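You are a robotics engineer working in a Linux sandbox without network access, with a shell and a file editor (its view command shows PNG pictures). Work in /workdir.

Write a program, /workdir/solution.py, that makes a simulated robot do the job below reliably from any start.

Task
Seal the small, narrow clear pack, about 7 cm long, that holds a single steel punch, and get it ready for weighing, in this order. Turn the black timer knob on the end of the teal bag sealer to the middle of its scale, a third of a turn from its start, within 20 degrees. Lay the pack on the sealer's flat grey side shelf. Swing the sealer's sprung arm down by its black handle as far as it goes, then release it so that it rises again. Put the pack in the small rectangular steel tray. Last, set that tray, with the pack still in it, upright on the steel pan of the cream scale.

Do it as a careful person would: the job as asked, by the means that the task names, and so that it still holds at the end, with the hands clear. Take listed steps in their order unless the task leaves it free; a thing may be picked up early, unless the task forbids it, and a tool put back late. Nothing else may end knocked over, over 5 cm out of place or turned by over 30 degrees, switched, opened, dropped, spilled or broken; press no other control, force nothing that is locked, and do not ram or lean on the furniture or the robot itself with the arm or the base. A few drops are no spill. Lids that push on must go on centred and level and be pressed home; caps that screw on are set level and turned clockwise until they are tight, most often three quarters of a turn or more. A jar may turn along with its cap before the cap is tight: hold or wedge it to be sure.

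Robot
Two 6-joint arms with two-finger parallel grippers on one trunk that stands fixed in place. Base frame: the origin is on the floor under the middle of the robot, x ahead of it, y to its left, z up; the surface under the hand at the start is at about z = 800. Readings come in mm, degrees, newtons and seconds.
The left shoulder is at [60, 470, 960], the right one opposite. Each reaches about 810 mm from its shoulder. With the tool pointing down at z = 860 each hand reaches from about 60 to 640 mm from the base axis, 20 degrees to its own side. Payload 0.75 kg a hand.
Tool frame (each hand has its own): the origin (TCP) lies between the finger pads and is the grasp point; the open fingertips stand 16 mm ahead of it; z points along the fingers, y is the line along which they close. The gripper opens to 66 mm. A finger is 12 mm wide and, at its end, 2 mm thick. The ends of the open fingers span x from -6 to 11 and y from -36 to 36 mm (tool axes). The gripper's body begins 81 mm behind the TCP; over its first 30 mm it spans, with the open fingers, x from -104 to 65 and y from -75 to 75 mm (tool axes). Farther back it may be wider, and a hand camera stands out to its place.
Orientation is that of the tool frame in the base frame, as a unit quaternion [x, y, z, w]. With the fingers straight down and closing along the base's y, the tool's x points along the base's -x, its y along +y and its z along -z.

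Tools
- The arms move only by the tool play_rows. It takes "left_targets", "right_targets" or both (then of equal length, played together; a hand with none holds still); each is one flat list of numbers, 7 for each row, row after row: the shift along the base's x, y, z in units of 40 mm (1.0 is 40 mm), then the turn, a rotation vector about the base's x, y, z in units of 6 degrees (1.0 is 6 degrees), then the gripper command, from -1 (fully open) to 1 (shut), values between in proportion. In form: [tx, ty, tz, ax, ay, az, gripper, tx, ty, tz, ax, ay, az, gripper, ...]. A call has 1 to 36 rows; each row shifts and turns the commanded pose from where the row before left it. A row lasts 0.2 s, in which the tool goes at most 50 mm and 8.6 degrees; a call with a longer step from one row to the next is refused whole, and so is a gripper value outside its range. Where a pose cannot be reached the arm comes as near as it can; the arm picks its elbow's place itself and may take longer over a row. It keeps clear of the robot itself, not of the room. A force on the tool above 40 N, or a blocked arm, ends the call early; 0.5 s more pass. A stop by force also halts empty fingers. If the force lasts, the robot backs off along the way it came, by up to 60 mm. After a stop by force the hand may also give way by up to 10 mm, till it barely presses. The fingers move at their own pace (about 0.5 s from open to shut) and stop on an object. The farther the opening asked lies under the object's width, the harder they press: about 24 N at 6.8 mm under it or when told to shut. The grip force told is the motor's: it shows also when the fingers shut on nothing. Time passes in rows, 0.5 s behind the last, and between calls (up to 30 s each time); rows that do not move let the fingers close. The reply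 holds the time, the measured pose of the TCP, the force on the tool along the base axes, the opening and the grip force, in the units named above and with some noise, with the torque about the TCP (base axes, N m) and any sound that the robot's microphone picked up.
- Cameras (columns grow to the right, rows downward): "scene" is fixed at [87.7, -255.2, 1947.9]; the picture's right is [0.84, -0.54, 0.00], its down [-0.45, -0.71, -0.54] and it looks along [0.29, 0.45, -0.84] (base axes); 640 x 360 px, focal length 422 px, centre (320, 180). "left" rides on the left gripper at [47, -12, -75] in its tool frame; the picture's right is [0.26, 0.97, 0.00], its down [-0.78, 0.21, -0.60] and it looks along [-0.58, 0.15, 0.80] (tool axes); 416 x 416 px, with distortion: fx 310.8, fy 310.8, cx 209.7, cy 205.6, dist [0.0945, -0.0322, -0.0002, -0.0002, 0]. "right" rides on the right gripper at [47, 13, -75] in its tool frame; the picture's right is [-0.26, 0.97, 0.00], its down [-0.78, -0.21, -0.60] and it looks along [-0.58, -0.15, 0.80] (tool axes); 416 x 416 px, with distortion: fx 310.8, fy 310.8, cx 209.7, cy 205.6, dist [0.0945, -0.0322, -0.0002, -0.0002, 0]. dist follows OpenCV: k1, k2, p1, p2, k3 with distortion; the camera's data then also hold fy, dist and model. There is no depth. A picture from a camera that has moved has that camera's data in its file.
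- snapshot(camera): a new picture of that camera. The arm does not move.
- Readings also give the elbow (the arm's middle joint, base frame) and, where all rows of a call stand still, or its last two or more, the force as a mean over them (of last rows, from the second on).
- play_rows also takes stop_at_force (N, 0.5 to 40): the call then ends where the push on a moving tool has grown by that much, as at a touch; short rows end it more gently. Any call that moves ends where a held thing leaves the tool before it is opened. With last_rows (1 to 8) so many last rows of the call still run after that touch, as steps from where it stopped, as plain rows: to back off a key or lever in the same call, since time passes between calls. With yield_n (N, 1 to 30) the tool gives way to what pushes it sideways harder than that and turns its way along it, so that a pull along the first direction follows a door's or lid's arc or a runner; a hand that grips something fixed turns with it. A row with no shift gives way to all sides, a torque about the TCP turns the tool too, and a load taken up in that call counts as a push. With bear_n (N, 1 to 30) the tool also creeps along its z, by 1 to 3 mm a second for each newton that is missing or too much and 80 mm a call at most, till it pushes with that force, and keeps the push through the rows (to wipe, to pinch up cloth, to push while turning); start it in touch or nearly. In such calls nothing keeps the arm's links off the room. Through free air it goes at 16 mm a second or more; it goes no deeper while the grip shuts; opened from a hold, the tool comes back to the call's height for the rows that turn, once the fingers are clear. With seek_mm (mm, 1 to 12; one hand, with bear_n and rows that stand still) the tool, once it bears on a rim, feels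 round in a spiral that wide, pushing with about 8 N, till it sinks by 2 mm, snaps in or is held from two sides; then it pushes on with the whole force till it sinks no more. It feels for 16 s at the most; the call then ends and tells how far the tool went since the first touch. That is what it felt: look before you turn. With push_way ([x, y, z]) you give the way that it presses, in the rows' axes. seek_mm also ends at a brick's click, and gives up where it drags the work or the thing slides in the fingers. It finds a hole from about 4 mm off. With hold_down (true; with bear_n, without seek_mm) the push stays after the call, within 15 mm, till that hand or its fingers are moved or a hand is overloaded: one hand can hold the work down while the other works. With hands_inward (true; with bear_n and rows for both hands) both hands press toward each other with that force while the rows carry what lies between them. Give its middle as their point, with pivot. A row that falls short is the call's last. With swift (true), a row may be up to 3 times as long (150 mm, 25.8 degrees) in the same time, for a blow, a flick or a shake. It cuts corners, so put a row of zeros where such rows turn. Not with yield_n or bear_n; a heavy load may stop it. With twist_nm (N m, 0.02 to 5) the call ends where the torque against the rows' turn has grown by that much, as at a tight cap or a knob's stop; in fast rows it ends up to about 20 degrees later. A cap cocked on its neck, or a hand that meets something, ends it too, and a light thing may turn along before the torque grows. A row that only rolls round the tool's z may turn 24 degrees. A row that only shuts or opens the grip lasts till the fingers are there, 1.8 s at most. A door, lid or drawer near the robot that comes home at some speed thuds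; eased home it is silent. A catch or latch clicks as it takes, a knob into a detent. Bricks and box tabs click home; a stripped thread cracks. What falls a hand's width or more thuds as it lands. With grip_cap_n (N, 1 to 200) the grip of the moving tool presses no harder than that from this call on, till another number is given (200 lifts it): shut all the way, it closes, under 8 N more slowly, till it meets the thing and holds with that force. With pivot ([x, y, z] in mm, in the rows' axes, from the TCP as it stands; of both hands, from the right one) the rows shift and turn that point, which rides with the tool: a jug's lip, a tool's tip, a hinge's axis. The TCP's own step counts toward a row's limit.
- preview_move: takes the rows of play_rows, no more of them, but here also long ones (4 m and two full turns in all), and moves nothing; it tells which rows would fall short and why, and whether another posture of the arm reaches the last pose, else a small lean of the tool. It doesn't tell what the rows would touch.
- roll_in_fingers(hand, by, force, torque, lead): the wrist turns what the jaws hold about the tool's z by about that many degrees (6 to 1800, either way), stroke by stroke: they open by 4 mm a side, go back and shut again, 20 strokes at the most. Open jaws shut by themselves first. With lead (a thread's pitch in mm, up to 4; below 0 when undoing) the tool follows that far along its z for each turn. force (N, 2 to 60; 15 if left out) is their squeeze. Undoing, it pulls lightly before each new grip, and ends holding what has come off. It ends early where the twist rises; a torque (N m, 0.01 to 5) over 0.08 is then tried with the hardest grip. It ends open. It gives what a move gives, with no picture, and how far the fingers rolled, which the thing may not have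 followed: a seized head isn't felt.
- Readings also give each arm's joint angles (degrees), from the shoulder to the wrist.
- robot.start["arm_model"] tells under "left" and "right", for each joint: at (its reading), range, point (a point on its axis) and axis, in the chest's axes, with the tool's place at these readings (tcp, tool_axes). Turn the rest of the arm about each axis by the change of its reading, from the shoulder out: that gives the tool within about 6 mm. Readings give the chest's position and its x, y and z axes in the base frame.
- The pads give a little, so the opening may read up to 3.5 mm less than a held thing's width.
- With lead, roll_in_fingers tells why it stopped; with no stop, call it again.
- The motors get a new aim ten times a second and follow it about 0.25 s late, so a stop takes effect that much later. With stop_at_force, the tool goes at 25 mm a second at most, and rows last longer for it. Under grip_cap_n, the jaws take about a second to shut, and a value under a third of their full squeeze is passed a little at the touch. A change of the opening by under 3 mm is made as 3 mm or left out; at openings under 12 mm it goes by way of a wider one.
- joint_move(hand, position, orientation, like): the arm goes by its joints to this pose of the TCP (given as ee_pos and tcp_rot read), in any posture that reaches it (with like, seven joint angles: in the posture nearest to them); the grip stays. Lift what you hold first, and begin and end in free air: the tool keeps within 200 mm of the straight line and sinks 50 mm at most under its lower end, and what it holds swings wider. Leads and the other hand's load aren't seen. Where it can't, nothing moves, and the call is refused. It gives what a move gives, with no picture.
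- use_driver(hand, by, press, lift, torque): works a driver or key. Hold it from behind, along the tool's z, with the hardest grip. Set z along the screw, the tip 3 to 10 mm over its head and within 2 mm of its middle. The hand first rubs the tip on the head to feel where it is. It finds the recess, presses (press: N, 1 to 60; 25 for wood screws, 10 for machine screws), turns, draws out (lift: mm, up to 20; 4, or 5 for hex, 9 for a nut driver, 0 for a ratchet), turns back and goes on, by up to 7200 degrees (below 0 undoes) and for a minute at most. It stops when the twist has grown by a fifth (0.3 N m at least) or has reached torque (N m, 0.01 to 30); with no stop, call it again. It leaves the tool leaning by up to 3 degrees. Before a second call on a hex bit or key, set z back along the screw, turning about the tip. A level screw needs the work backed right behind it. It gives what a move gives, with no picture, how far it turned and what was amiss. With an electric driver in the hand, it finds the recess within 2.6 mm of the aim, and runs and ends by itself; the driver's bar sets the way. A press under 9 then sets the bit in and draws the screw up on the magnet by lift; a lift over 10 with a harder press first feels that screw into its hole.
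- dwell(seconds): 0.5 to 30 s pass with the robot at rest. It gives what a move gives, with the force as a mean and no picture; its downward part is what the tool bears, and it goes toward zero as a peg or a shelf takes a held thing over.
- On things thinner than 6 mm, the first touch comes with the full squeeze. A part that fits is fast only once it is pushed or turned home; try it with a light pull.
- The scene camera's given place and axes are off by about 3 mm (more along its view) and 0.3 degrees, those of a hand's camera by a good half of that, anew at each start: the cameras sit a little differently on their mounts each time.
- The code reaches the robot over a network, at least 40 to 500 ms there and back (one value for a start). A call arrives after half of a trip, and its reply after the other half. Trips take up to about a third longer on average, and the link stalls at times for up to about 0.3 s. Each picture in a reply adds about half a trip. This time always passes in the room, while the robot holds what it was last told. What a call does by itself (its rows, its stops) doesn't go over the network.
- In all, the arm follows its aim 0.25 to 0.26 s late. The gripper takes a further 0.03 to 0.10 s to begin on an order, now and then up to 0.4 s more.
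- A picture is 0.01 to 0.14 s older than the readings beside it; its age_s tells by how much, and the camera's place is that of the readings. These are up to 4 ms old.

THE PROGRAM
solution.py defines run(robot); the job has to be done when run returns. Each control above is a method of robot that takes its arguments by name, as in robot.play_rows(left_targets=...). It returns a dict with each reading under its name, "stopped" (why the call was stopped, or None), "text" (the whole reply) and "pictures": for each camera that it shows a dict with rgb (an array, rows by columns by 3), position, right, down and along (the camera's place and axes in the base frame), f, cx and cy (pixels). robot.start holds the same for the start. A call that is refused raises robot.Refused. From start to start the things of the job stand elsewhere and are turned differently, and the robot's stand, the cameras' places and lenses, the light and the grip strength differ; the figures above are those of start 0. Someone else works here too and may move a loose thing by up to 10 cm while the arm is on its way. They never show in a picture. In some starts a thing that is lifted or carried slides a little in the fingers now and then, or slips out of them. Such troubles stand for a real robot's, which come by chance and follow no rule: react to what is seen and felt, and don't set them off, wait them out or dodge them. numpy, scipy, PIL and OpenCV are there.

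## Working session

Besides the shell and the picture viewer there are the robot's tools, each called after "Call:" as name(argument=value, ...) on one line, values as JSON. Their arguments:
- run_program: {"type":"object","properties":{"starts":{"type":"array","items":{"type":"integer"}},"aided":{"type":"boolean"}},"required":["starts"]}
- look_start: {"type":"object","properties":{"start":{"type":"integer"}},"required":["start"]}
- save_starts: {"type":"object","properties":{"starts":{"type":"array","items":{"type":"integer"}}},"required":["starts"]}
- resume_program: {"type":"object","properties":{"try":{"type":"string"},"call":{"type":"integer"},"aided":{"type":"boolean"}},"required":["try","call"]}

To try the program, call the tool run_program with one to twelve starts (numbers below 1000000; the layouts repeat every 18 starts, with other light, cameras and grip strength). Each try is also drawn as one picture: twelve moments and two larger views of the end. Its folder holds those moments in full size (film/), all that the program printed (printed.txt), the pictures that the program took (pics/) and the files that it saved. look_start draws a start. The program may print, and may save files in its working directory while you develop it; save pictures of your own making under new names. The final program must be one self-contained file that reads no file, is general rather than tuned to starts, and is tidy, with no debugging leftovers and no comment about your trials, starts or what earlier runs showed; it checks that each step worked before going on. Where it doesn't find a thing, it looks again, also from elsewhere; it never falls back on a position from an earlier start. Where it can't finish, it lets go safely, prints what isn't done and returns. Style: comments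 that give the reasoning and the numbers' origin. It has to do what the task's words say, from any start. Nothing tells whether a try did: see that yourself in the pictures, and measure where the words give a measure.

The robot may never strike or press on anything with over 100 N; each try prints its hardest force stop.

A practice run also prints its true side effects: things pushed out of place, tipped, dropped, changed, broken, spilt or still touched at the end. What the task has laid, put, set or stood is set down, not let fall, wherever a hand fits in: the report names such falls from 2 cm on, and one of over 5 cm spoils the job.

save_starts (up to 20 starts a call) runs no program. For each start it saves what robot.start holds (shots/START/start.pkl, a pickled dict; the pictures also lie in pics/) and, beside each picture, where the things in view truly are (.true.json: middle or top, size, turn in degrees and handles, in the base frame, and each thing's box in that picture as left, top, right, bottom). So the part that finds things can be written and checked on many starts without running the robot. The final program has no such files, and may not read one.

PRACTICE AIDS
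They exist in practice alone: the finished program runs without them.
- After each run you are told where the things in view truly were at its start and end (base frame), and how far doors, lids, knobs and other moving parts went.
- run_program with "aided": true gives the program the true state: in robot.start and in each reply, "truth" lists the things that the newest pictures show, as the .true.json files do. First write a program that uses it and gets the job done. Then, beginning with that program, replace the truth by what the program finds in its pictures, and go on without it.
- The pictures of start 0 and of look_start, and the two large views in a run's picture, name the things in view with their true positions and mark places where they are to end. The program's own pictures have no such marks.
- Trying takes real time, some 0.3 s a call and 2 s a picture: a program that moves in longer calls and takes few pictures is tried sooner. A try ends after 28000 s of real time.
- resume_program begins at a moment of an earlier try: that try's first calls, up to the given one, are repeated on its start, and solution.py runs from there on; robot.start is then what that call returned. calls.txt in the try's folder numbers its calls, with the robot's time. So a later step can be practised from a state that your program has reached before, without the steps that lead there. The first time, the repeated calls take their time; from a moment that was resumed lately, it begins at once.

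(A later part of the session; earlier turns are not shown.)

View /workdir/pics/m0.png

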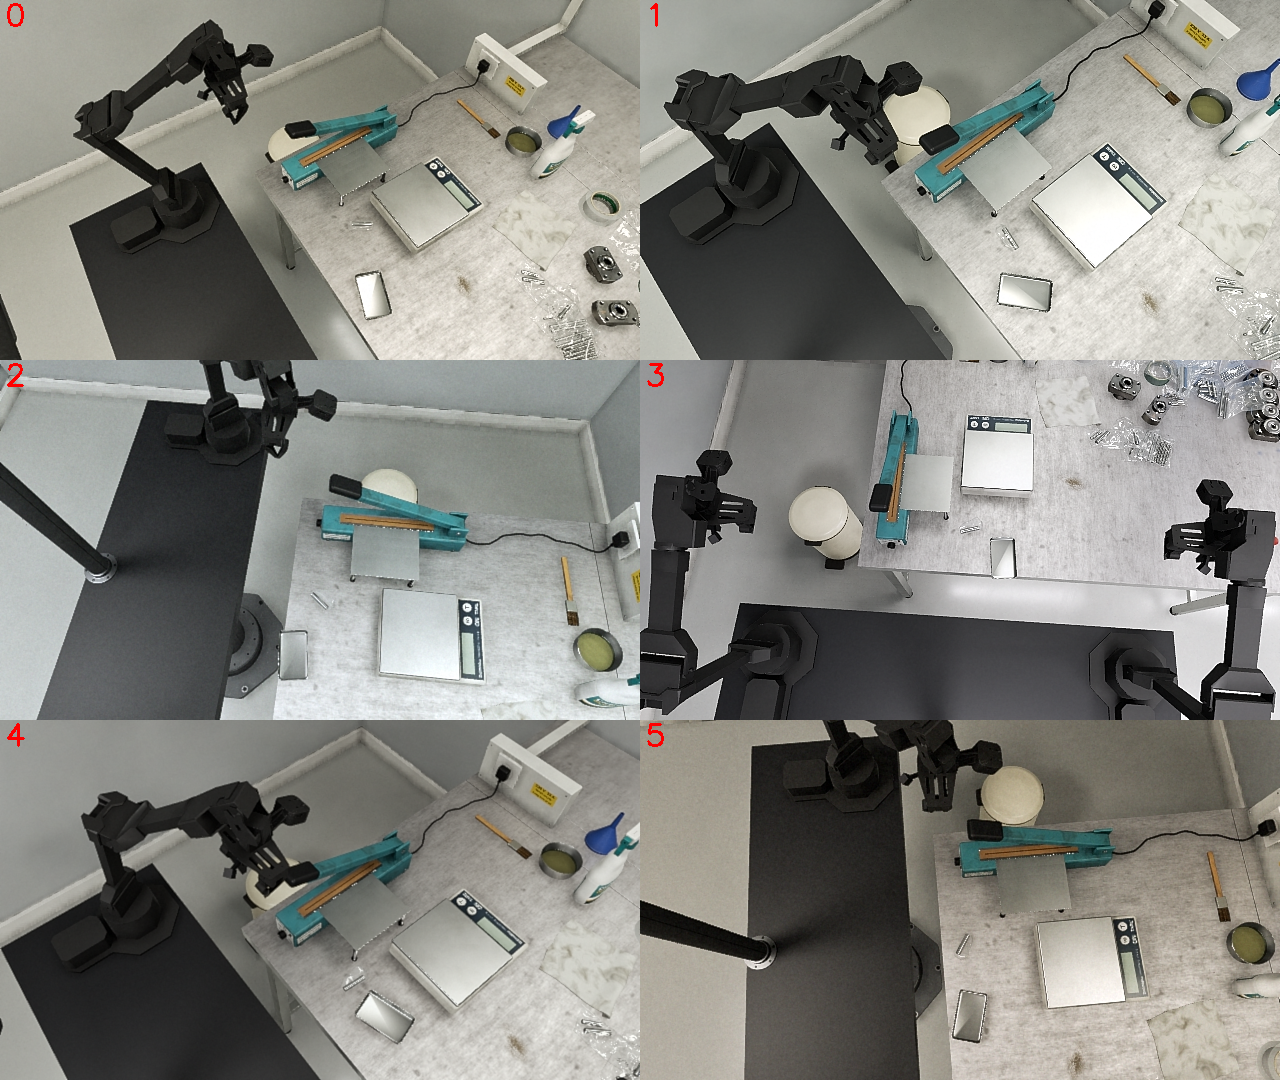

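View /workdir/pics/m1.png

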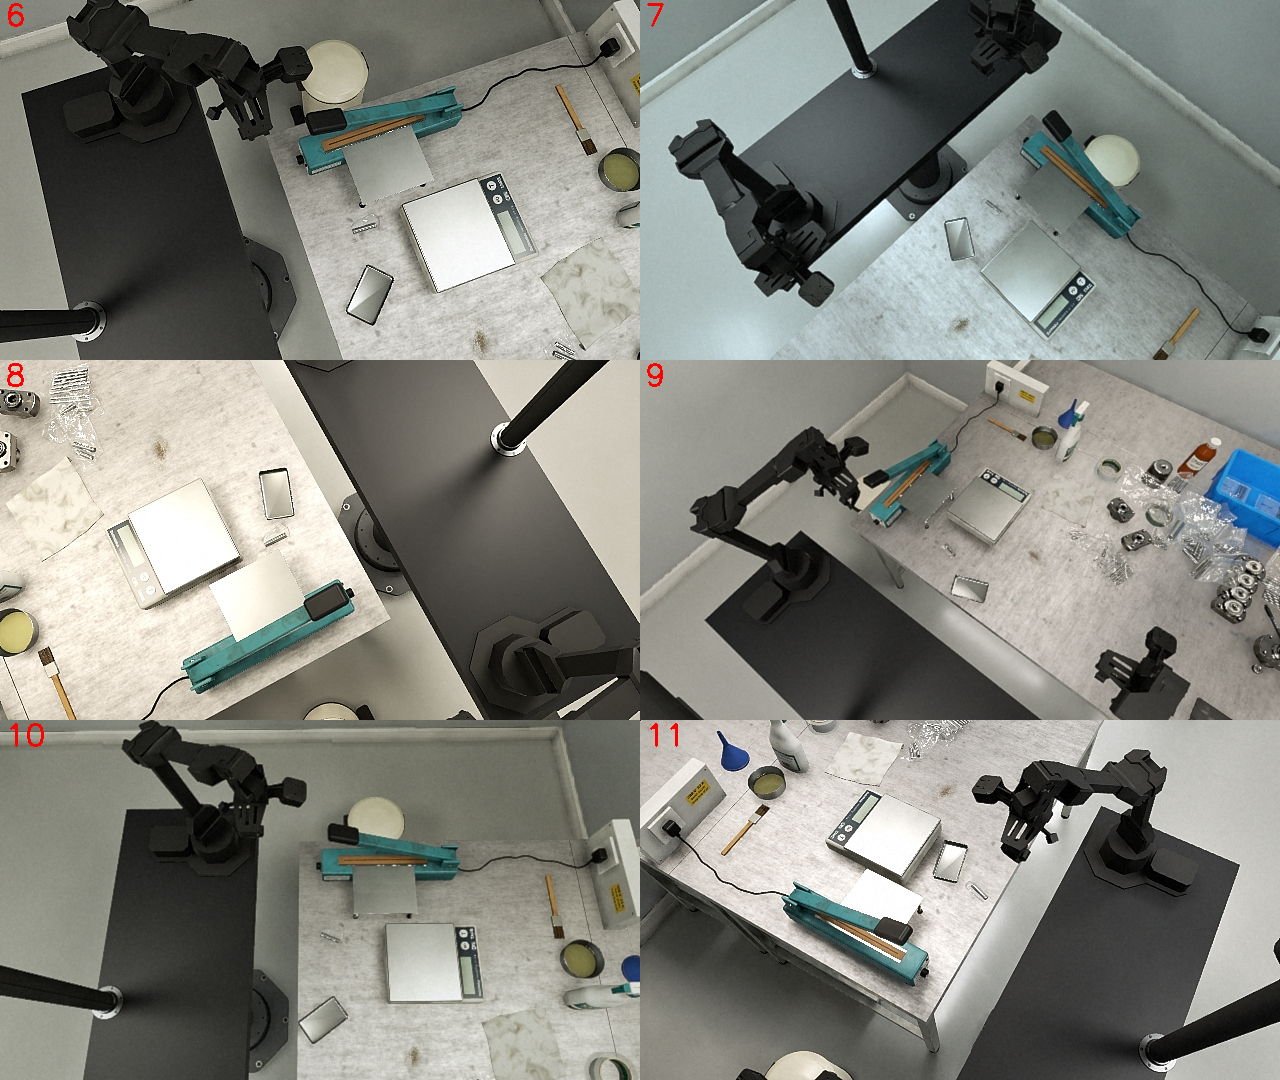

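View /workdir/pics/m2.png

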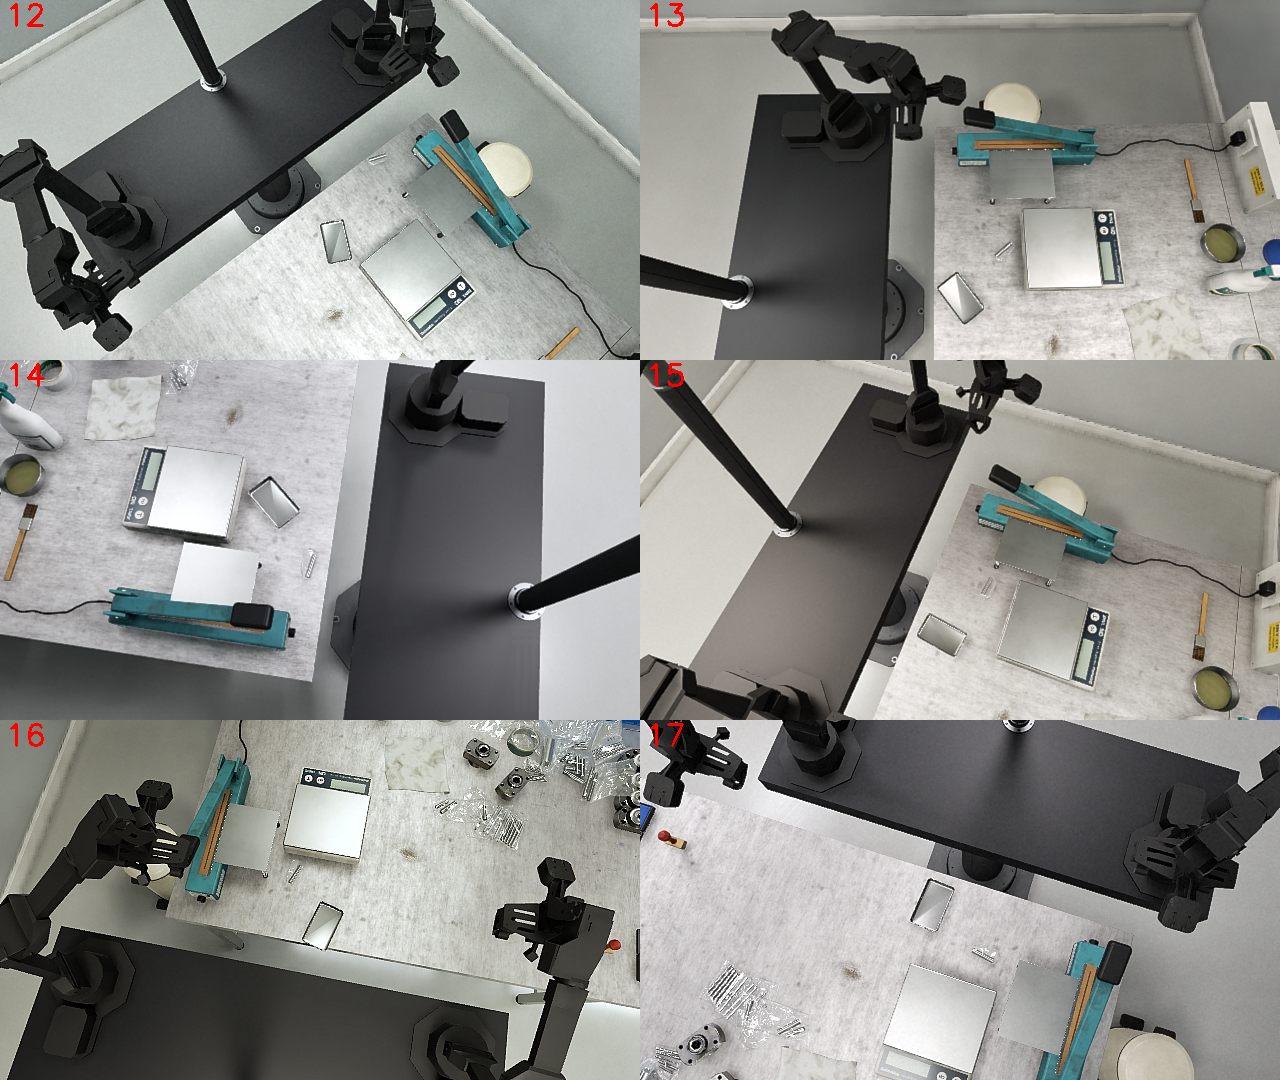

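```bash
cd /workdir; python3 - <<'E'
import cv2,numpy as np
ims=[cv2.imread(f'/workdir/shots/{s}/pics/000_left.png') for s in (0,1,2,4,5,6,7,9,10,12,15,16)]
cv2.imwrite(f'/workdir/pics/ml.png',np.vstack([np.hstack(ims[i:i+4]) for i in (0,4,8)]))
im=cv2.imread('shots/1/pics/000_scene.png')
cv2.imwrite('pics/z1.png',cv2.resize(im[60:330,250:550],None,fx=4,fy=4,interpolation=cv2.INTER_CUBIC))
E
```

```text
(no output)
```

View /workdir/pics/ml.png

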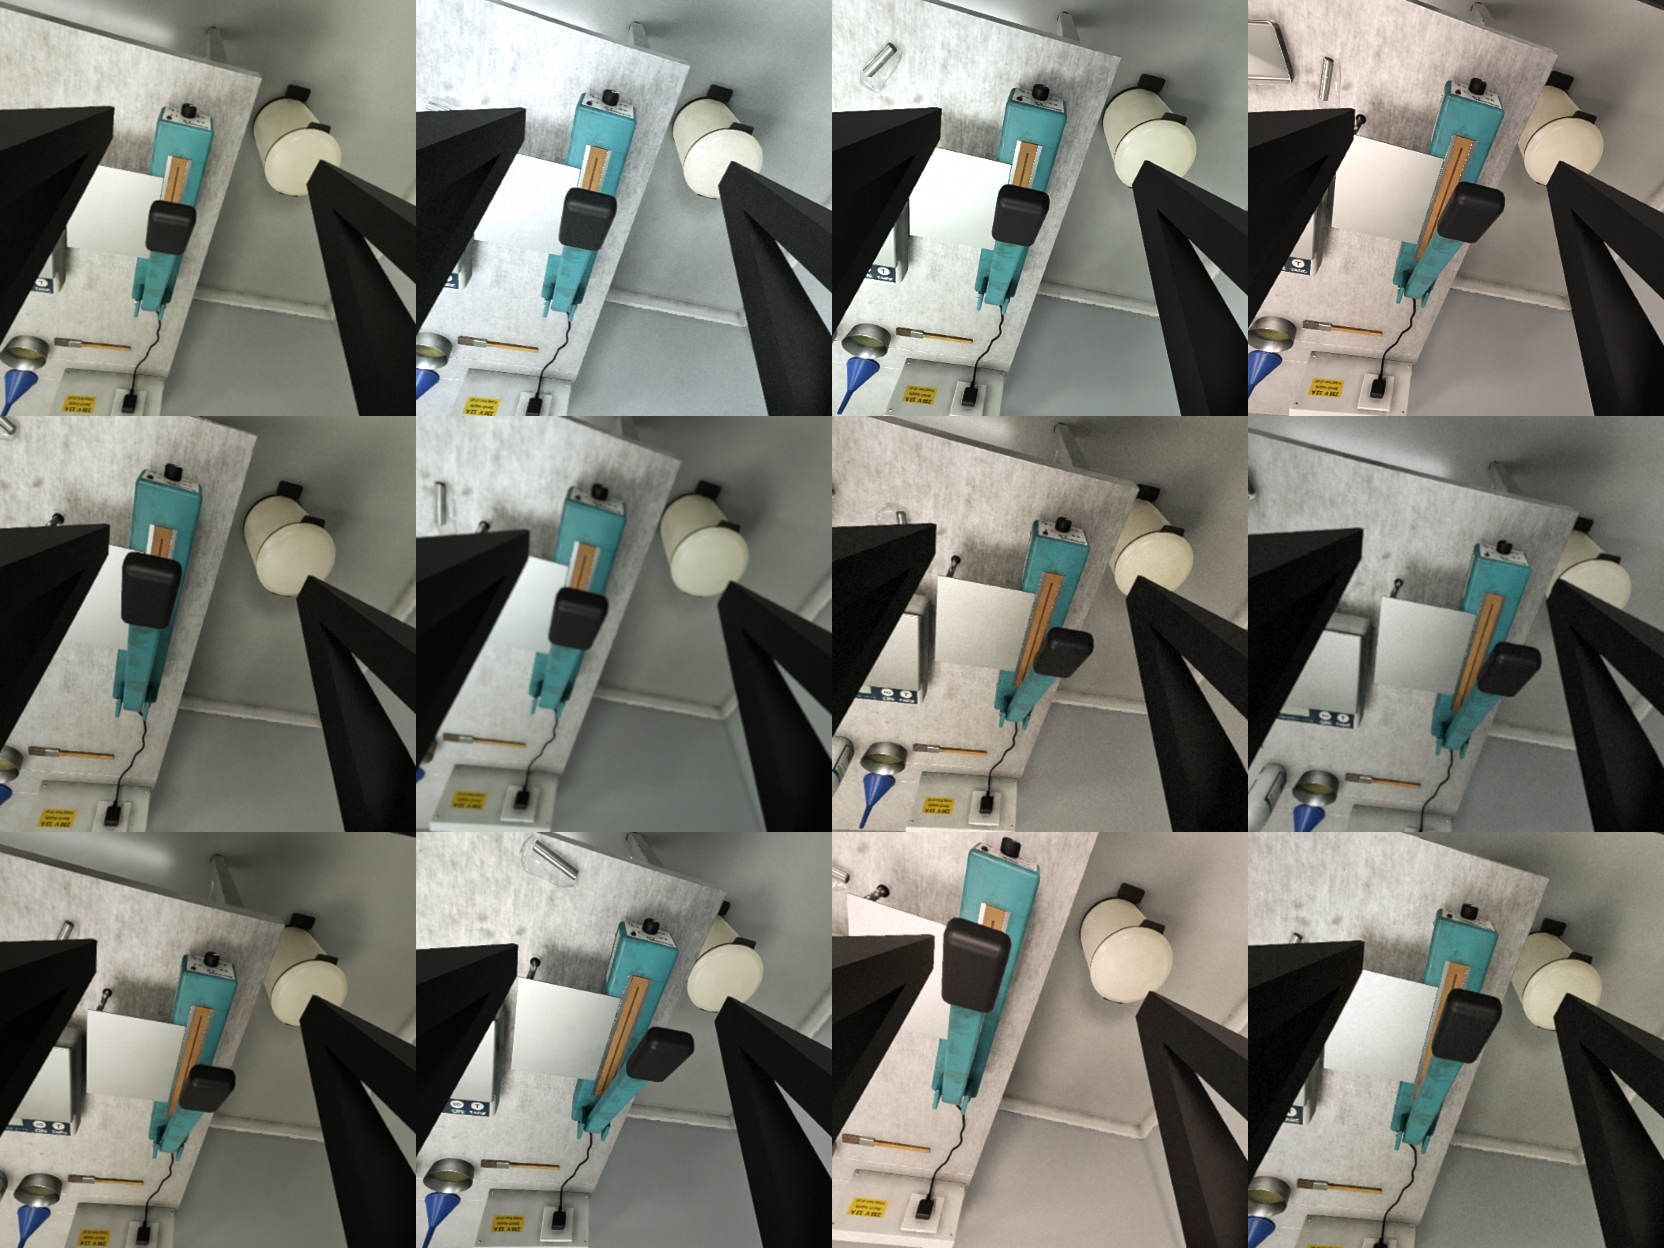

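View /workdir/pics/z1.png

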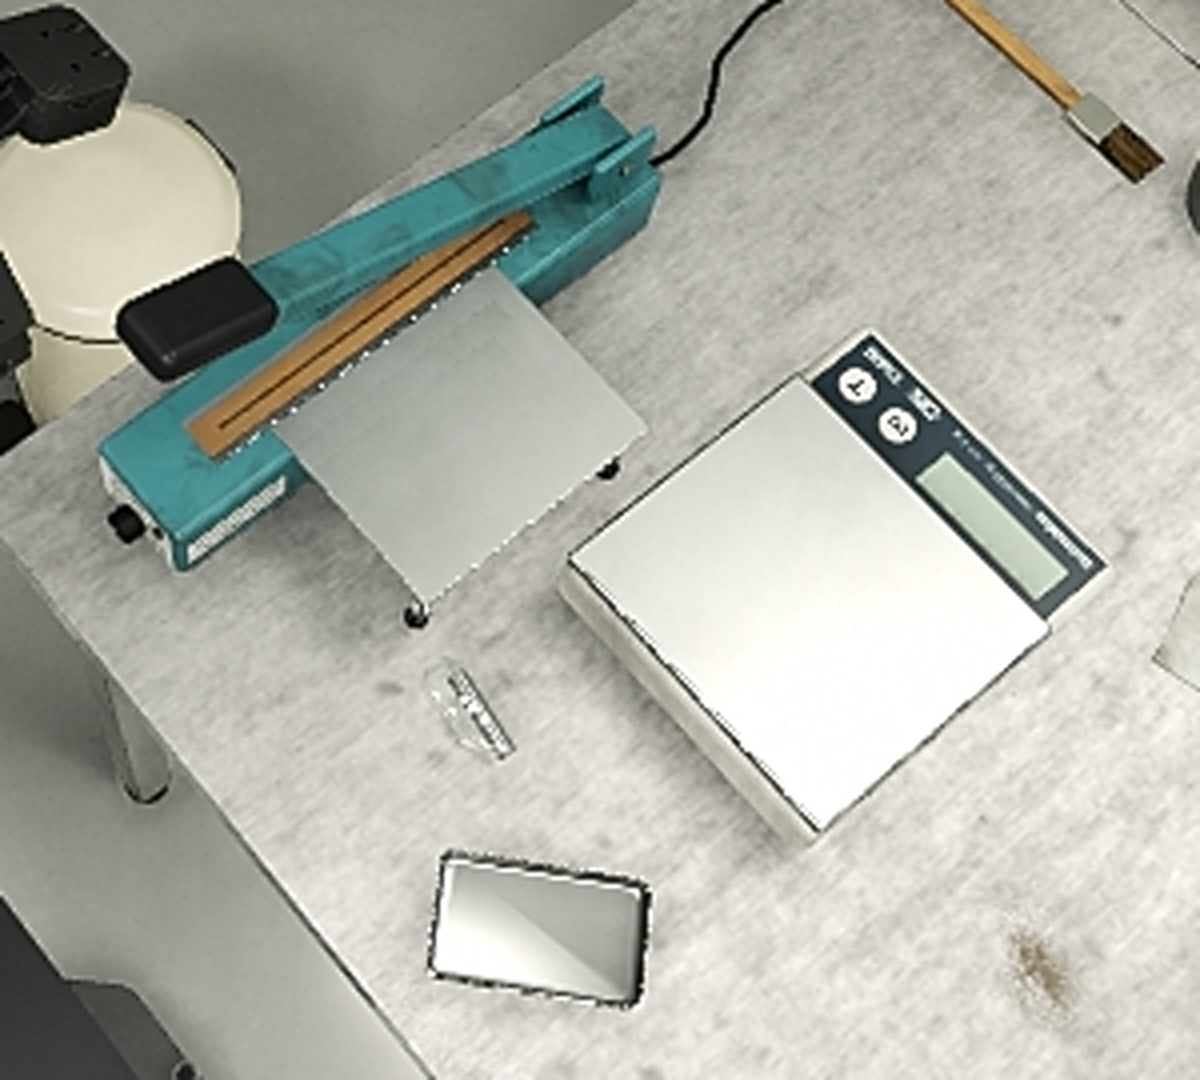

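Call:
look_start(start=11)

```text
clock: 0.0
left_ee_pos: [300.7, 470.1, 1197.5]
left_tcp_rot: [0.001, 1.0, 0.0, -0.004]
left_wrist_force: [-0.4, -0.4, -0.4]
left_wrist_torque: [-0.02, 0.01, -0.04]
left_grip_width: 66.0
left_gripper_force: 0.1
left_joint angles: [-0.1, -16.3, 0.0, 80.0, 0.0, 116.7, -0.2]
left_elbow: [33.1, 469.9, 1265.1]
right_ee_pos: [255.8, -137.3, 1200.7]
right_tcp_rot: [0.0, 1.0, -0.004, -0.003]
right_wrist_force: [0.1, -0.4, -0.4]
right_wrist_torque: [-0.02, 0.03, -0.03]
right_grip_width: 66.0
right_gripper_force: 0.0
right_joint angles: [59.5, 16.0, 0.0, 39.9, 0.1, 124.7, 59.5]
right_elbow: [131.0, -349.8, 1231.8]
chest position: [0.1, -0.1, 959.9]
chest axes: [[1.0, -0.0002, 0.0], [0.0002, 1.0, 0.0], [0.0, 0.0, 1.0]]
pictures: runs/002_start11/pics/000_scene.png, runs/002_start11/pics/000_right.png, runs/002_start11/pics/000_left.png
```

View /workdir/runs/002_start11/pics/000_scene.png

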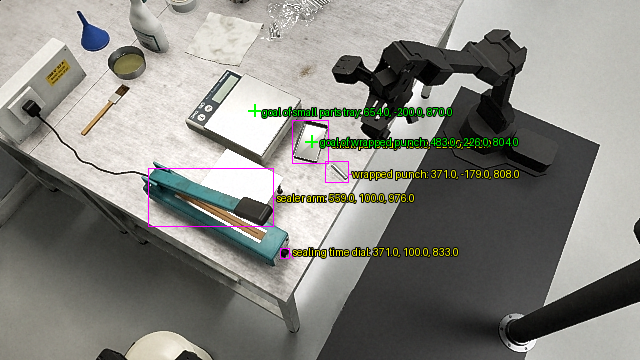

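View /workdir/runs/002_start11/pics/000_right.png

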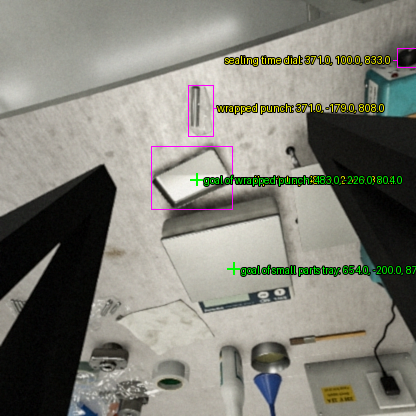

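```bash
cd /workdir; cat > chk.py <<'E'
import json,pickle,numpy as np,cv2
from scipy.spatial.transform import Rotation as Rot
def proj(p,X):
    R=np.array([p['right'],p['down'],p['along']]); c=(np.array(X,float)-p['position'])@R.T
    x,y=c[0]/c[2],c[1]/c[2]
    if 'dist' in p:
        r2=x*x+y*y;k=p['dist'];s=1+k[0]*r2+k[1]*r2*r2;x*=s;y*=s
    return np.array([p['f']*x+p['cx'],p['f']*y+p['cy']])
for s in range(18):
    d=pickle.load(open(f'shots/{s}/start.pkl','rb'))
    for c in ('scene','left','right'):
        p=d['pictures'][c]
        out=[]
        for t in json.load(open(f'shots/{s}/pics/000_{c}.true.json'))['things']:
            if 'box' in t and t['name'] in('sealing time dial','wrapped punch','small parts tray','inspection stamp'):
                b=t['box'];u=proj(p,t['centre']); out.append((t['name'][:7],np.round(np.array([(b[0]+b[2])/2,(b[1]+b[3])/2])-u,1).tolist()))
        if c!='scene':
            R=Rot.from_quat(d[c+'_tcp_rot']).as_matrix()
            print(s,c,out,p['f'],p['cx'],p['cy'],p['dist'][:2],np.round(R.T@(p['position']-d[c+'_ee_pos']),1),np.round(R.T@p['along'],3))
        else: print(s,c,out)
E
python3 chk.py
```

```text
0 scene [('sealing', [1.9, -1.5]), ('wrapped', [1.6, -1.2]), ('small p', [3.3, -0.9])]
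0 left [('sealing', [0.8, 7.7])] 310.8 209.7 205.6 [ 0.0945 -0.0322] [ 46.6 -11.2 -75.3] [-0.578  0.151  0.802]
0 right [('inspect', [-13.5, -16.9])] 310.8 209.7 205.6 [ 0.0945 -0.0322] [ 47.3  12.5 -75.4] [-0.577 -0.153  0.802]
1 scene [('sealing', [0.5, 0.1]), ('wrapped', [0.2, -0.1]), ('small p', [0.8, -0.1])]
1 left [('sealing', [2.1, 11.0]), ('wrapped', [-2.9, -1.0])] 310.8 209.7 205.6 [ 0.0945 -0.0322] [ 48.1 -13.4 -74.9] [-0.578  0.152  0.802]
1 right [] 310.8 209.7 205.6 [ 0.0945 -0.0322] [ 47.3  12.3 -75.4] [-0.579 -0.153  0.801]
2 scene [('sealing', [-4.3, 0.0]), ('wrapped', [-3.7, -0.5]), ('small p', [-4.8, -0.3])]
2 left [('sealing', [15.3, 6.9]), ('wrapped', [24.6, 11.1])] 310.8 209.7 205.6 [ 0.0945 -0.0322] [ 47.9 -11.4 -74.8] [-0.578  0.152  0.802]
2 right [] 310.8 209.7 205.6 [ 0.0945 -0.0322] [ 47.2  12.5 -75.8] [-0.577 -0.153  0.803]
3 scene [('sealing', [-1.1, -0.5]), ('wrapped', [-0.9, -2.3]), ('small p', [-0.4, -0.7])]
3 left [] 310.8 209.7 205.6 [ 0.0945 -0.0322] [ 47.5 -11.5 -75. ] [-0.576  0.152  0.803]
3 right [] 310.8 209.7 205.6 [ 0.0945 -0.0322] [ 47.2  12.2 -75.3] [-0.577 -0.153  0.802]
4 scene [('sealing', [-0.1, -0.3]), ('wrapped', [0.1, -1.9]), ('small p', [1.3, -0.3])]
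4 left [('sealing', [-2.7, -4.5]), ('wrapped', [-6.0, -13.2]), ('small p', [23.6, -14.8])] 310.8 209.7 205.6 [ 0.0945 -0.0322] [ 47.  -14.  -74.7] [-0.575  0.155  0.803]
4 right [] 310.8 209.7 205.6 [ 0.0945 -0.0322] [ 47.3  12.6 -75. ] [-0.578 -0.152  0.802]
5 scene [('sealing', [0.0, -0.7]), ('wrapped', [-0.5, -0.4]), ('small p', [0.1, -0.3])]
5 left [('sealing', [-13.7, 6.5]), ('wrapped', [9.4, 23.2])] 310.8 209.7 205.6 [ 0.0945 -0.0322] [ 46.4 -11.8 -74.8] [-0.578  0.154  0.801]
5 right [('small p', [-64.1, 53.1])] 310.8 209.7 205.6 [ 0.0945 -0.0322] [ 47.2  12.4 -75.3] [-0.577 -0.152  0.803]
6 scene [('sealing', [-0.3, -1.3]), ('wrapped', [-0.2, -2.3]), ('small p', [-0.5, -1.1])]
6 left [('sealing', [-7.2, -10.3]), ('wrapped', [-14.7, -18.0])] 310.8 209.7 205.6 [ 0.0945 -0.0322] [ 46.1 -12.5 -75.2] [-0.575  0.153  0.804]
6 right [] 310.8 209.7 205.6 [ 0.0945 -0.0322] [ 47.2  12.5 -75.2] [-0.575 -0.153  0.804]
7 scene [('wrapped', [-0.1, -1.5]), ('small p', [-0.1, -0.8])]
7 left [('sealing', [-1.2, -12.0]), ('wrapped', [-8.8, -23.0]), ('small p', [40.3, -14.1])] 310.8 209.7 205.6 [ 0.0945 -0.0322] [ 46.2 -11.5 -75.2] [-0.576  0.153  0.803]
7 right [('small p', [-67.1, -2.5])] 310.8 209.7 205.6 [ 0.0945 -0.0322] [ 47.2  12.6 -75.7] [-0.577 -0.152  0.803]
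8 scene [('sealing', [2.1, -1.3]), ('wrapped', [2.1, -2.2]), ('small p', [2.1, -1.4])]
8 left [] 310.8 209.7 205.6 [ 0.0945 -0.0322] [ 47.9 -12.2 -75. ] [-0.575  0.153  0.804]
8 right [('small p', [-90.7, 59.8])] 310.8 209.7 205.6 [ 0.0945 -0.0322] [ 47.1  12.5 -75.2] [-0.575 -0.152  0.804]
9 scene [('sealing', [0.4, 1.5]), ('wrapped', [0.3, 1.0]), ('small p', [0.3, 0.9])]
9 left [('sealing', [8.6, 18.8]), ('small p', [87.3, 50.0])] 310.8 209.7 205.6 [ 0.0945 -0.0322] [ 46.4 -11.4 -75.1] [-0.578  0.154  0.802]
9 right [('inspect', [-3.5, -11.6])] 310.8 209.7 205.6 [ 0.0945 -0.0322] [ 47.3  12.5 -75.5] [-0.579 -0.153  0.801]
10 scene [('sealing', [1.3, 0.8]), ('wrapped', [1.7, 1.3]), ('small p', [1.3, 1.9])]
10 left [('sealing', [-6.1, -8.1]), ('wrapped', [-8.3, -18.6])] 310.8 209.7 205.6 [ 0.0945 -0.0322] [ 47.9 -11.2 -74.9] [-0.577  0.152  0.802]
10 right [] 310.8 209.7 205.6 [ 0.0945 -0.0322] [ 47.1  12.  -75.3] [-0.577 -0.152  0.803]
11 scene [('sealing', [-1.7, 0.9]), ('wrapped', [-2.1, 0.7]), ('small p', [-2.1, 0.8])]
11 left [] 310.8 209.7 205.6 [ 0.0945 -0.0322] [ 46.6 -13.5 -75.3] [-0.579  0.153  0.801]
11 right [('sealing', [-7.0, -4.5]), ('wrapped', [-4.4, -2.4]), ('small p', [-4.5, -3.3])] 310.8 209.7 205.6 [ 0.0945 -0.0322] [ 47.2  12.5 -75.5] [-0.578 -0.153  0.802]
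12 scene [('wrapped', [-2.1, 0.2]), ('small p', [-1.3, -0.3])]
12 left [('sealing', [-20.3, -14.9]), ('wrapped', [-28.4, -22.0])] 310.8 209.7 205.6 [ 0.0945 -0.0322] [ 48.3 -13.  -74.7] [-0.578  0.154  0.801]
12 right [('inspect', [-14.4, -12.5])] 310.8 209.7 205.6 [ 0.0945 -0.0322] [ 47.   12.1 -75.5] [-0.578 -0.151  0.802]
13 scene [('sealing', [-2.1, 1.1]), ('wrapped', [-2.3, 1.0]), ('small p', [-1.7, 2.2])]
13 left [('sealing', [7.7, -2.6]), ('small p', [67.3, -5.6])] 310.8 209.7 205.6 [ 0.0945 -0.0322] [ 47.  -13.1 -74.8] [-0.577  0.15   0.803]
13 right [('inspect', [13.0, -19.5])] 310.8 209.7 205.6 [ 0.0945 -0.0322] [ 47.3  12.4 -75.5] [-0.577 -0.154  0.802]
14 scene [('sealing', [-0.7, -2.6]), ('wrapped', [-1.0, -2.4]), ('small p', [-1.3, -2.1])]
14 left [] 310.8 209.7 205.6 [ 0.0945 -0.0322] [ 46.7 -13.7 -74.7] [-0.578  0.151  0.802]
14 right [('small p', [-75.5, 27.3])] 310.8 209.7 205.6 [ 0.0945 -0.0322] [ 47.2  12.6 -75.3] [-0.578 -0.154  0.801]
15 scene [('wrapped', [-0.4, -1.9]), ('small p', [1.1, -1.9])]
15 left [('sealing', [-0.7, -7.4]), ('wrapped', [10.9, -12.1])] 310.8 209.7 205.6 [ 0.0945 -0.0322] [ 46.  -12.3 -75. ] [-0.576  0.153  0.803]
15 right [] 310.8 209.7 205.6 [ 0.0945 -0.0322] [ 47.5  12.3 -75.3] [-0.579 -0.152  0.801]
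16 scene [('sealing', [1.1, 1.3]), ('wrapped', [1.4, 0.6]), ('small p', [1.5, 1.5])]
16 left [('sealing', [-13.6, 20.2]), ('wrapped', [-6.3, -0.5])] 310.8 209.7 205.6 [ 0.0945 -0.0322] [ 47.  -13.2 -75.3] [-0.578  0.151  0.802]
16 right [] 310.8 209.7 205.6 [ 0.0945 -0.0322] [ 47.2  12.5 -75.4] [-0.578 -0.154  0.801]
17 scene [('sealing', [-1.0, -2.3]), ('wrapped', [-1.8, -0.9]), ('small p', [-2.2, -1.2]), ('inspect', [-0.9, -0.1])]
17 left [('sealing', [-11.5, -0.8]), ('wrapped', [-6.9, -4.4])] 310.8 209.7 205.6 [ 0.0945 -0.0322] [ 45.8 -12.4 -74.9] [-0.578  0.152  0.802]
17 right [('inspect', [32.9, -8.0])] 310.8 209.7 205.6 [ 0.0945 -0.0322] [ 47.   12.8 -75.4] [-0.577 -0.153  0.802]
```

```bash
cd /workdir; mkdir -p dev; cat > dev/kin.py <<'E'
import numpy as np
from scipy.spatial.transform import Rotation as Rot
def rot(axis,deg): return Rot.from_rotvec(np.radians(deg)*np.asarray(axis,float)).as_matrix()
X,Y,Z=np.eye(3)
SH={'left':np.array([60,470,960.]),'right':np.array([60,-470,960.])}
def fk_model(m,q):
    R=np.eye(3);t=np.zeros(3)
    for a,p,q0,qq in zip(m['axis'],m['point'],m['at'],q):
        a=np.array(a);p=np.array(p)
        if not a.any(): continue
        r=rot(a/np.linalg.norm(a),qq-q0)
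        t=t+R@(p-r@p);R=R@r
    return R@np.array(m['tcp'])+t+[0,0,960],R@np.array(m['tool_axes']).T
def fk(hand,q):
    s=-1 if hand=='left' else 1
    R0=rot(Z,s*q[0]);R1=R0@rot(Y,q[1]);e=SH[hand]+R1@[60,0,300]
    R3=R1@rot(Y,q[3]);w=e+R3@[0,0,300]
    R=R3@rot(Z,s*q[4])@rot(Y,q[5])@rot(Z,s*q[6])
    return w+R@[0,0,200],R
if __name__=='__main__':
    import pickle
    d=pickle.load(open('shots/0/start.pkl','rb'))
    for h in('left','right'):
        for q in (d[h+'_joint angles'],[30,20,0,70,25,40,60],[-30,40,0,50,-45,60,-100]):
            a,Ra=fk_model(d['arm_model'][h],q);b,Rb=fk(h,q)
            print(h,np.round(a,1),np.round(b,1),np.round(np.degrees(Rot.from_matrix(Ra@Rb.T).as_rotvec()),2))
E
python3 dev/kin.py
cat > solution.py <<'E'
import numpy as np, time, os
from scipy.spatial.transform import Rotation as Rot
def show(tag,r):
    print('==',tag,r['stopped'],list(r.get('pictures',{}).keys()), [k for k in r if k not in('text',)])
    print(r['text'])
def run(robot):
    print(os.getcwd(),os.listdir('.'),[a for a in dir(robot) if not a.startswith('_')])
    print(robot.start.get('truth'))
    import inspect
    for n in ('play_rows','snapshot','joint_move','dwell','preview_move'):
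        try: print(n,inspect.signature(getattr(robot,n)),getattr(robot,n).__doc__)
        except Exception as e: print(n,e)
    def brief(tag,r,h='right'):
        print(tag,r['clock'],r['stopped'],r[h+'_ee_pos'],r[h+'_tcp_rot'],r[h+'_wrist_force'],r[h+'_grip_width'],r[h+'_joint angles'],list(r.get('pictures',{})))
    brief('start',robot.start)
    r=robot.play_rows(right_targets=[0,0,0,0,0,0,-1]*3);show('still',r)
    for i in range(3):
        r=robot.play_rows(right_targets=[0,0,0,0,0,0,-1]*2);brief('still',r)
    r=robot.play_rows(right_targets=[1,1,0,0,0,0,-1][:0]+[.5,.5,0,0,0,0,-1]*8);brief('+160,160',r)
    r=robot.dwell(seconds=1);brief('dwell',r)
    for i in range(3):
        r=robot.play_rows(right_targets=[0,0,0,0,0,0,-1]*2);brief('still',r)
    r=robot.play_rows(right_targets=[0,0,-.5,0,0,0,-1]*8);brief('-160z',r)
    for i in range(6):
        r=robot.play_rows(right_targets=[0,0,.05,0,0,0,-1]);brief('+2z',r)
    for i in range(6):
        r=robot.play_rows(right_targets=[0,0,-.05,0,0,0,-1]);brief('-2z',r)
    for i in range(6):
        r=robot.play_rows(right_targets=[0,.05,0,0,0,0,-1]);brief('+2y',r)
    for i in range(6):
        r=robot.play_rows(right_targets=[0,-.05,0,0,0,0,-1]);brief('-2y',r)
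    r=robot.preview_move(right_targets=[5,5,0,0,0,0,-1]);print(r)
    r=robot.preview_move(right_targets=[1,1,0,0,0,0,-1]);print(r)
    r=robot.snapshot(camera='right');show('snap',r)
    r=robot.joint_move(hand='right',position=[400,-200,1000],orientation=[0,1,0,0]);show('jm',r)
    r=robot.play_rows(right_targets=[0,0,0,0,0,0,-1]*2);brief('still',r)
    r=robot.play_rows(right_targets=[0,0,0,0,0,0,1]*1);brief('shut',r)
    r=robot.snapshot(camera='right')
    r=robot.play_rows(right_targets=[0,0,-1,0,0,0,1]*4);brief('down',r)
    r=robot.play_rows(right_targets=[0,0,-.125,0,0,0,1]*12,stop_at_force=5);show('touch',r)
    for i in range(5):
        r=robot.play_rows(right_targets=[0,0,-.05,0,0,0,1]*1+[0,0,0,0,0,0,1]*2);brief('press',r)
    r=robot.play_rows(right_targets=[0,0,1,0,0,0,1]*3);brief('up',r)
E
```

```text
left [ 259.4  401.6 1223.6] [ 259.6  401.5 1223.4] [-0.   -0.04  0.04]
left [ 562.6  117.3 1105.2] [ 563.   116.8 1104.9] [-0.    0.01  0.06]
left [ 551.6  894.9 1029.1] [ 552.   895.5 1028.8] [-0.05 -0.03  0.01]
right [ 300.2 -470.8 1158.3] [ 300.6 -470.8 1158.2] [-0.   -0.04 -0.05]
right [ 562.5 -117.2 1105.1] [ 563.  -116.8 1104.9] [ 0.01  0.01 -0.06]
right [ 551.7 -895.1 1029.2] [ 552.  -895.5 1028.8] [ 0.05 -0.04 -0.02]
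```

Call:
run_program(starts=[0], aided=true)

```text
start 0: the program ran to its end; ended at 55 s after 49 calls; force stops 0; side effects: sealer arm was not taken as far as it goes; picture: runs/003_start0/film.png
truly, at the start (base frame, mm): sealing time dial middle [371.0, 400.0, 833.0], turned to 0.0 degrees (shut 0.0, open 240.0); wrapped punch middle [485.0, 154.0, 808.0], turned 67.0 degrees; sealer tray top [560.0, 348.0, 875.0], turned -90.0 degrees; sealer arm middle [559.0, 400.0, 976.0], turned to -0.0 degrees (shut 0.0, open 22.0); parts tray top [392.0, -35.0, 804.0], turned 69.0 degrees; small parts tray middle [392.0, -35.0, 810.0], turned 69.0 degrees; scale pan top [654.0, 101.0, 870.0], turned 90.0 degrees; inspection stamp middle [450.0, -700.0, 835.0], turned -90.0 degrees
truly, at the end (base frame, mm): sealing time dial middle [371.0, 400.0, 833.0], turned to 0.0 degrees (shut 0.0, open 240.0); wrapped punch middle [485.0, 154.0, 808.0], turned 67.0 degrees; sealer tray top [560.0, 348.0, 875.0], turned -90.0 degrees; sealer arm middle [559.0, 400.0, 976.0], turned to -0.0 degrees (shut 0.0, open 22.0); parts tray top [392.0, -35.0, 804.0], turned 69.0 degrees; small parts tray middle [392.0, -35.0, 810.0], turned 69.0 degrees; scale pan top [654.0, 101.0, 870.0], turned 90.0 degrees; single pin bag middle [786.0, -332.0, 807.0], turned -89.0 degrees; stepped punch bag middle [786.0, -278.0, 824.0], turned -91.0 degrees; parts scale middle [687.0, 101.0, 835.0], turned 90.0 degrees; 109 pin bag middle [768.0, -385.0, 813.0], turned -90.0 degrees; quarter-inch pin bag middle [752.0, -432.0, 807.0], turned -90.0 degrees
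truly, parts that move: sealing time dial turns from 0 (shut) to 240 (open) degrees: 0 at the start, 0 to 0 on the way, 0 at the end; sealer arm turns from 0 (shut) to 22 (open) degrees: -0 at the start, -0 to -0 on the way, -0 at the end
 [400.3, -200.6, 840.4] [-0.001, 1.0, -0.001, -0.001] [3.5, 3.1, 5.8] 0.0 [38.4, 25.7, 0.0, 97.5, 0.0, 57.0, 38.2] []
== touch stopped in row 7 (right hand): the force on the tool changed by as much as was asked; the commanded pose now lies on the row's line, as far along as the tool got [] ['stopped', 'clock', 'left_ee_pos', 'left_tcp_rot', 'left_wrist_force', 'left_wrist_torque', 'left_grip_width', 'left_gripper_force', 'left_joint angles', 'left_elbow', 'right_ee_pos', 'right_tcp_rot', 'right_wrist_force', 'right_wrist_torque', 'right_grip_width', 'right_gripper_force', 'right_joint angles', 'right_elbow', "right joints allow a turn about the tool's z of", 'chest position', 'chest axes', 'stopped in row 7 (right hand)', 'truth', 'pictures']
clock: 46.5
left_ee_pos: [259.5, 401.7, 1223.1]
left_tcp_rot: [-0.001, 1.0, 0.002, -0.003]
left_wrist_force: [-0.1, 0.3, -0.3]
left_wrist_torque: [-0.01, 0.0, 0.03]
left_grip_width: 66.0
left_gripper_force: 0.1
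left_joint angles: [19.0, -19.0, 0.0, 76.8, -0.1, 122.6, 18.9]
left_elbow: [21.0, 482.8, 1263.1]
right_ee_pos: [399.9, -200.2, 815.2]
right_tcp_rot: [-0.002, 1.0, -0.001, 0.0]
right_wrist_force: [-2.0, -2.0, 0.9]
right_wrist_torque: [0.31, -0.22, 0.01]
right_grip_width: 0.0
right_gripper_force: 18.5
right_joint angles: [38.5, 28.4, 0.0, 98.7, 0.0, 53.0, 38.3]
right_elbow: [213.1, -349.1, 1196.0]
right joints allow a turn about the tool's z of: [130.0, -210.0]
chest position: [-0.2, 0.2, 959.8]
chest axes: [[1.0, 0.0, 0.0001], [0.0, 1.0, 0.0], [-0.0001, 0.0, 1.0]]
stopped in row 7 (right hand): the force on the tool changed by as much as was asked; the commanded pose now lies on the row's line, as far along as the tool got
press 47.8 None [399.9, -200.2, 815.2] [-0.001, 1.0, -0.001, 0.0] [0.4, -0.5, 2.3] 0.0 [38.5, 28.4, 0.0, 98.7, -0.1, 53.1, 38.3] []
press 49.2 None [399.9, -200.2, 815.2] [-0.002, 1.0, -0.001, 0.0] [-0.5, -0.5, 5.4] 0.0 [38.5, 28.4, 0.0, 98.7, -0.1, 53.1, 38.4] []
press 50.5 None [400.0, -200.2, 815.2] [-0.002, 1.0, -0.001, 0.0] [0.4, -0.9, 8.3] 0.0 [38.5, 28.4, 0.0, 98.7, -0.1, 53.0, 38.4] []
press 51.9 None [400.0, -200.2, 815.2] [-0.002, 1.0, -0.001, 0.001] [-1.3, -2.2, 12.5] 0.0 [38.5, 28.4, 0.0, 98.7, -0.1, 53.0, 38.4] []
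press 53.2 None [400.1, -200.2, 815.2] [-0.002, 1.0, -0.001, 0.001] [-1.7, -3.2, 16.2] 0.0 [38.5, 28.3, 0.0, 98.7, -0.2, 52.9, 38.4] []
up 54.6 None [399.0, -200.7, 910.8] [-0.002, 1.0, -0.012, -0.011] [-0.8, -1.9, -9.1] 0.0 [38.5, 20.4, 0.0, 91.1, -0.1, 70.4, 38.4] []
```

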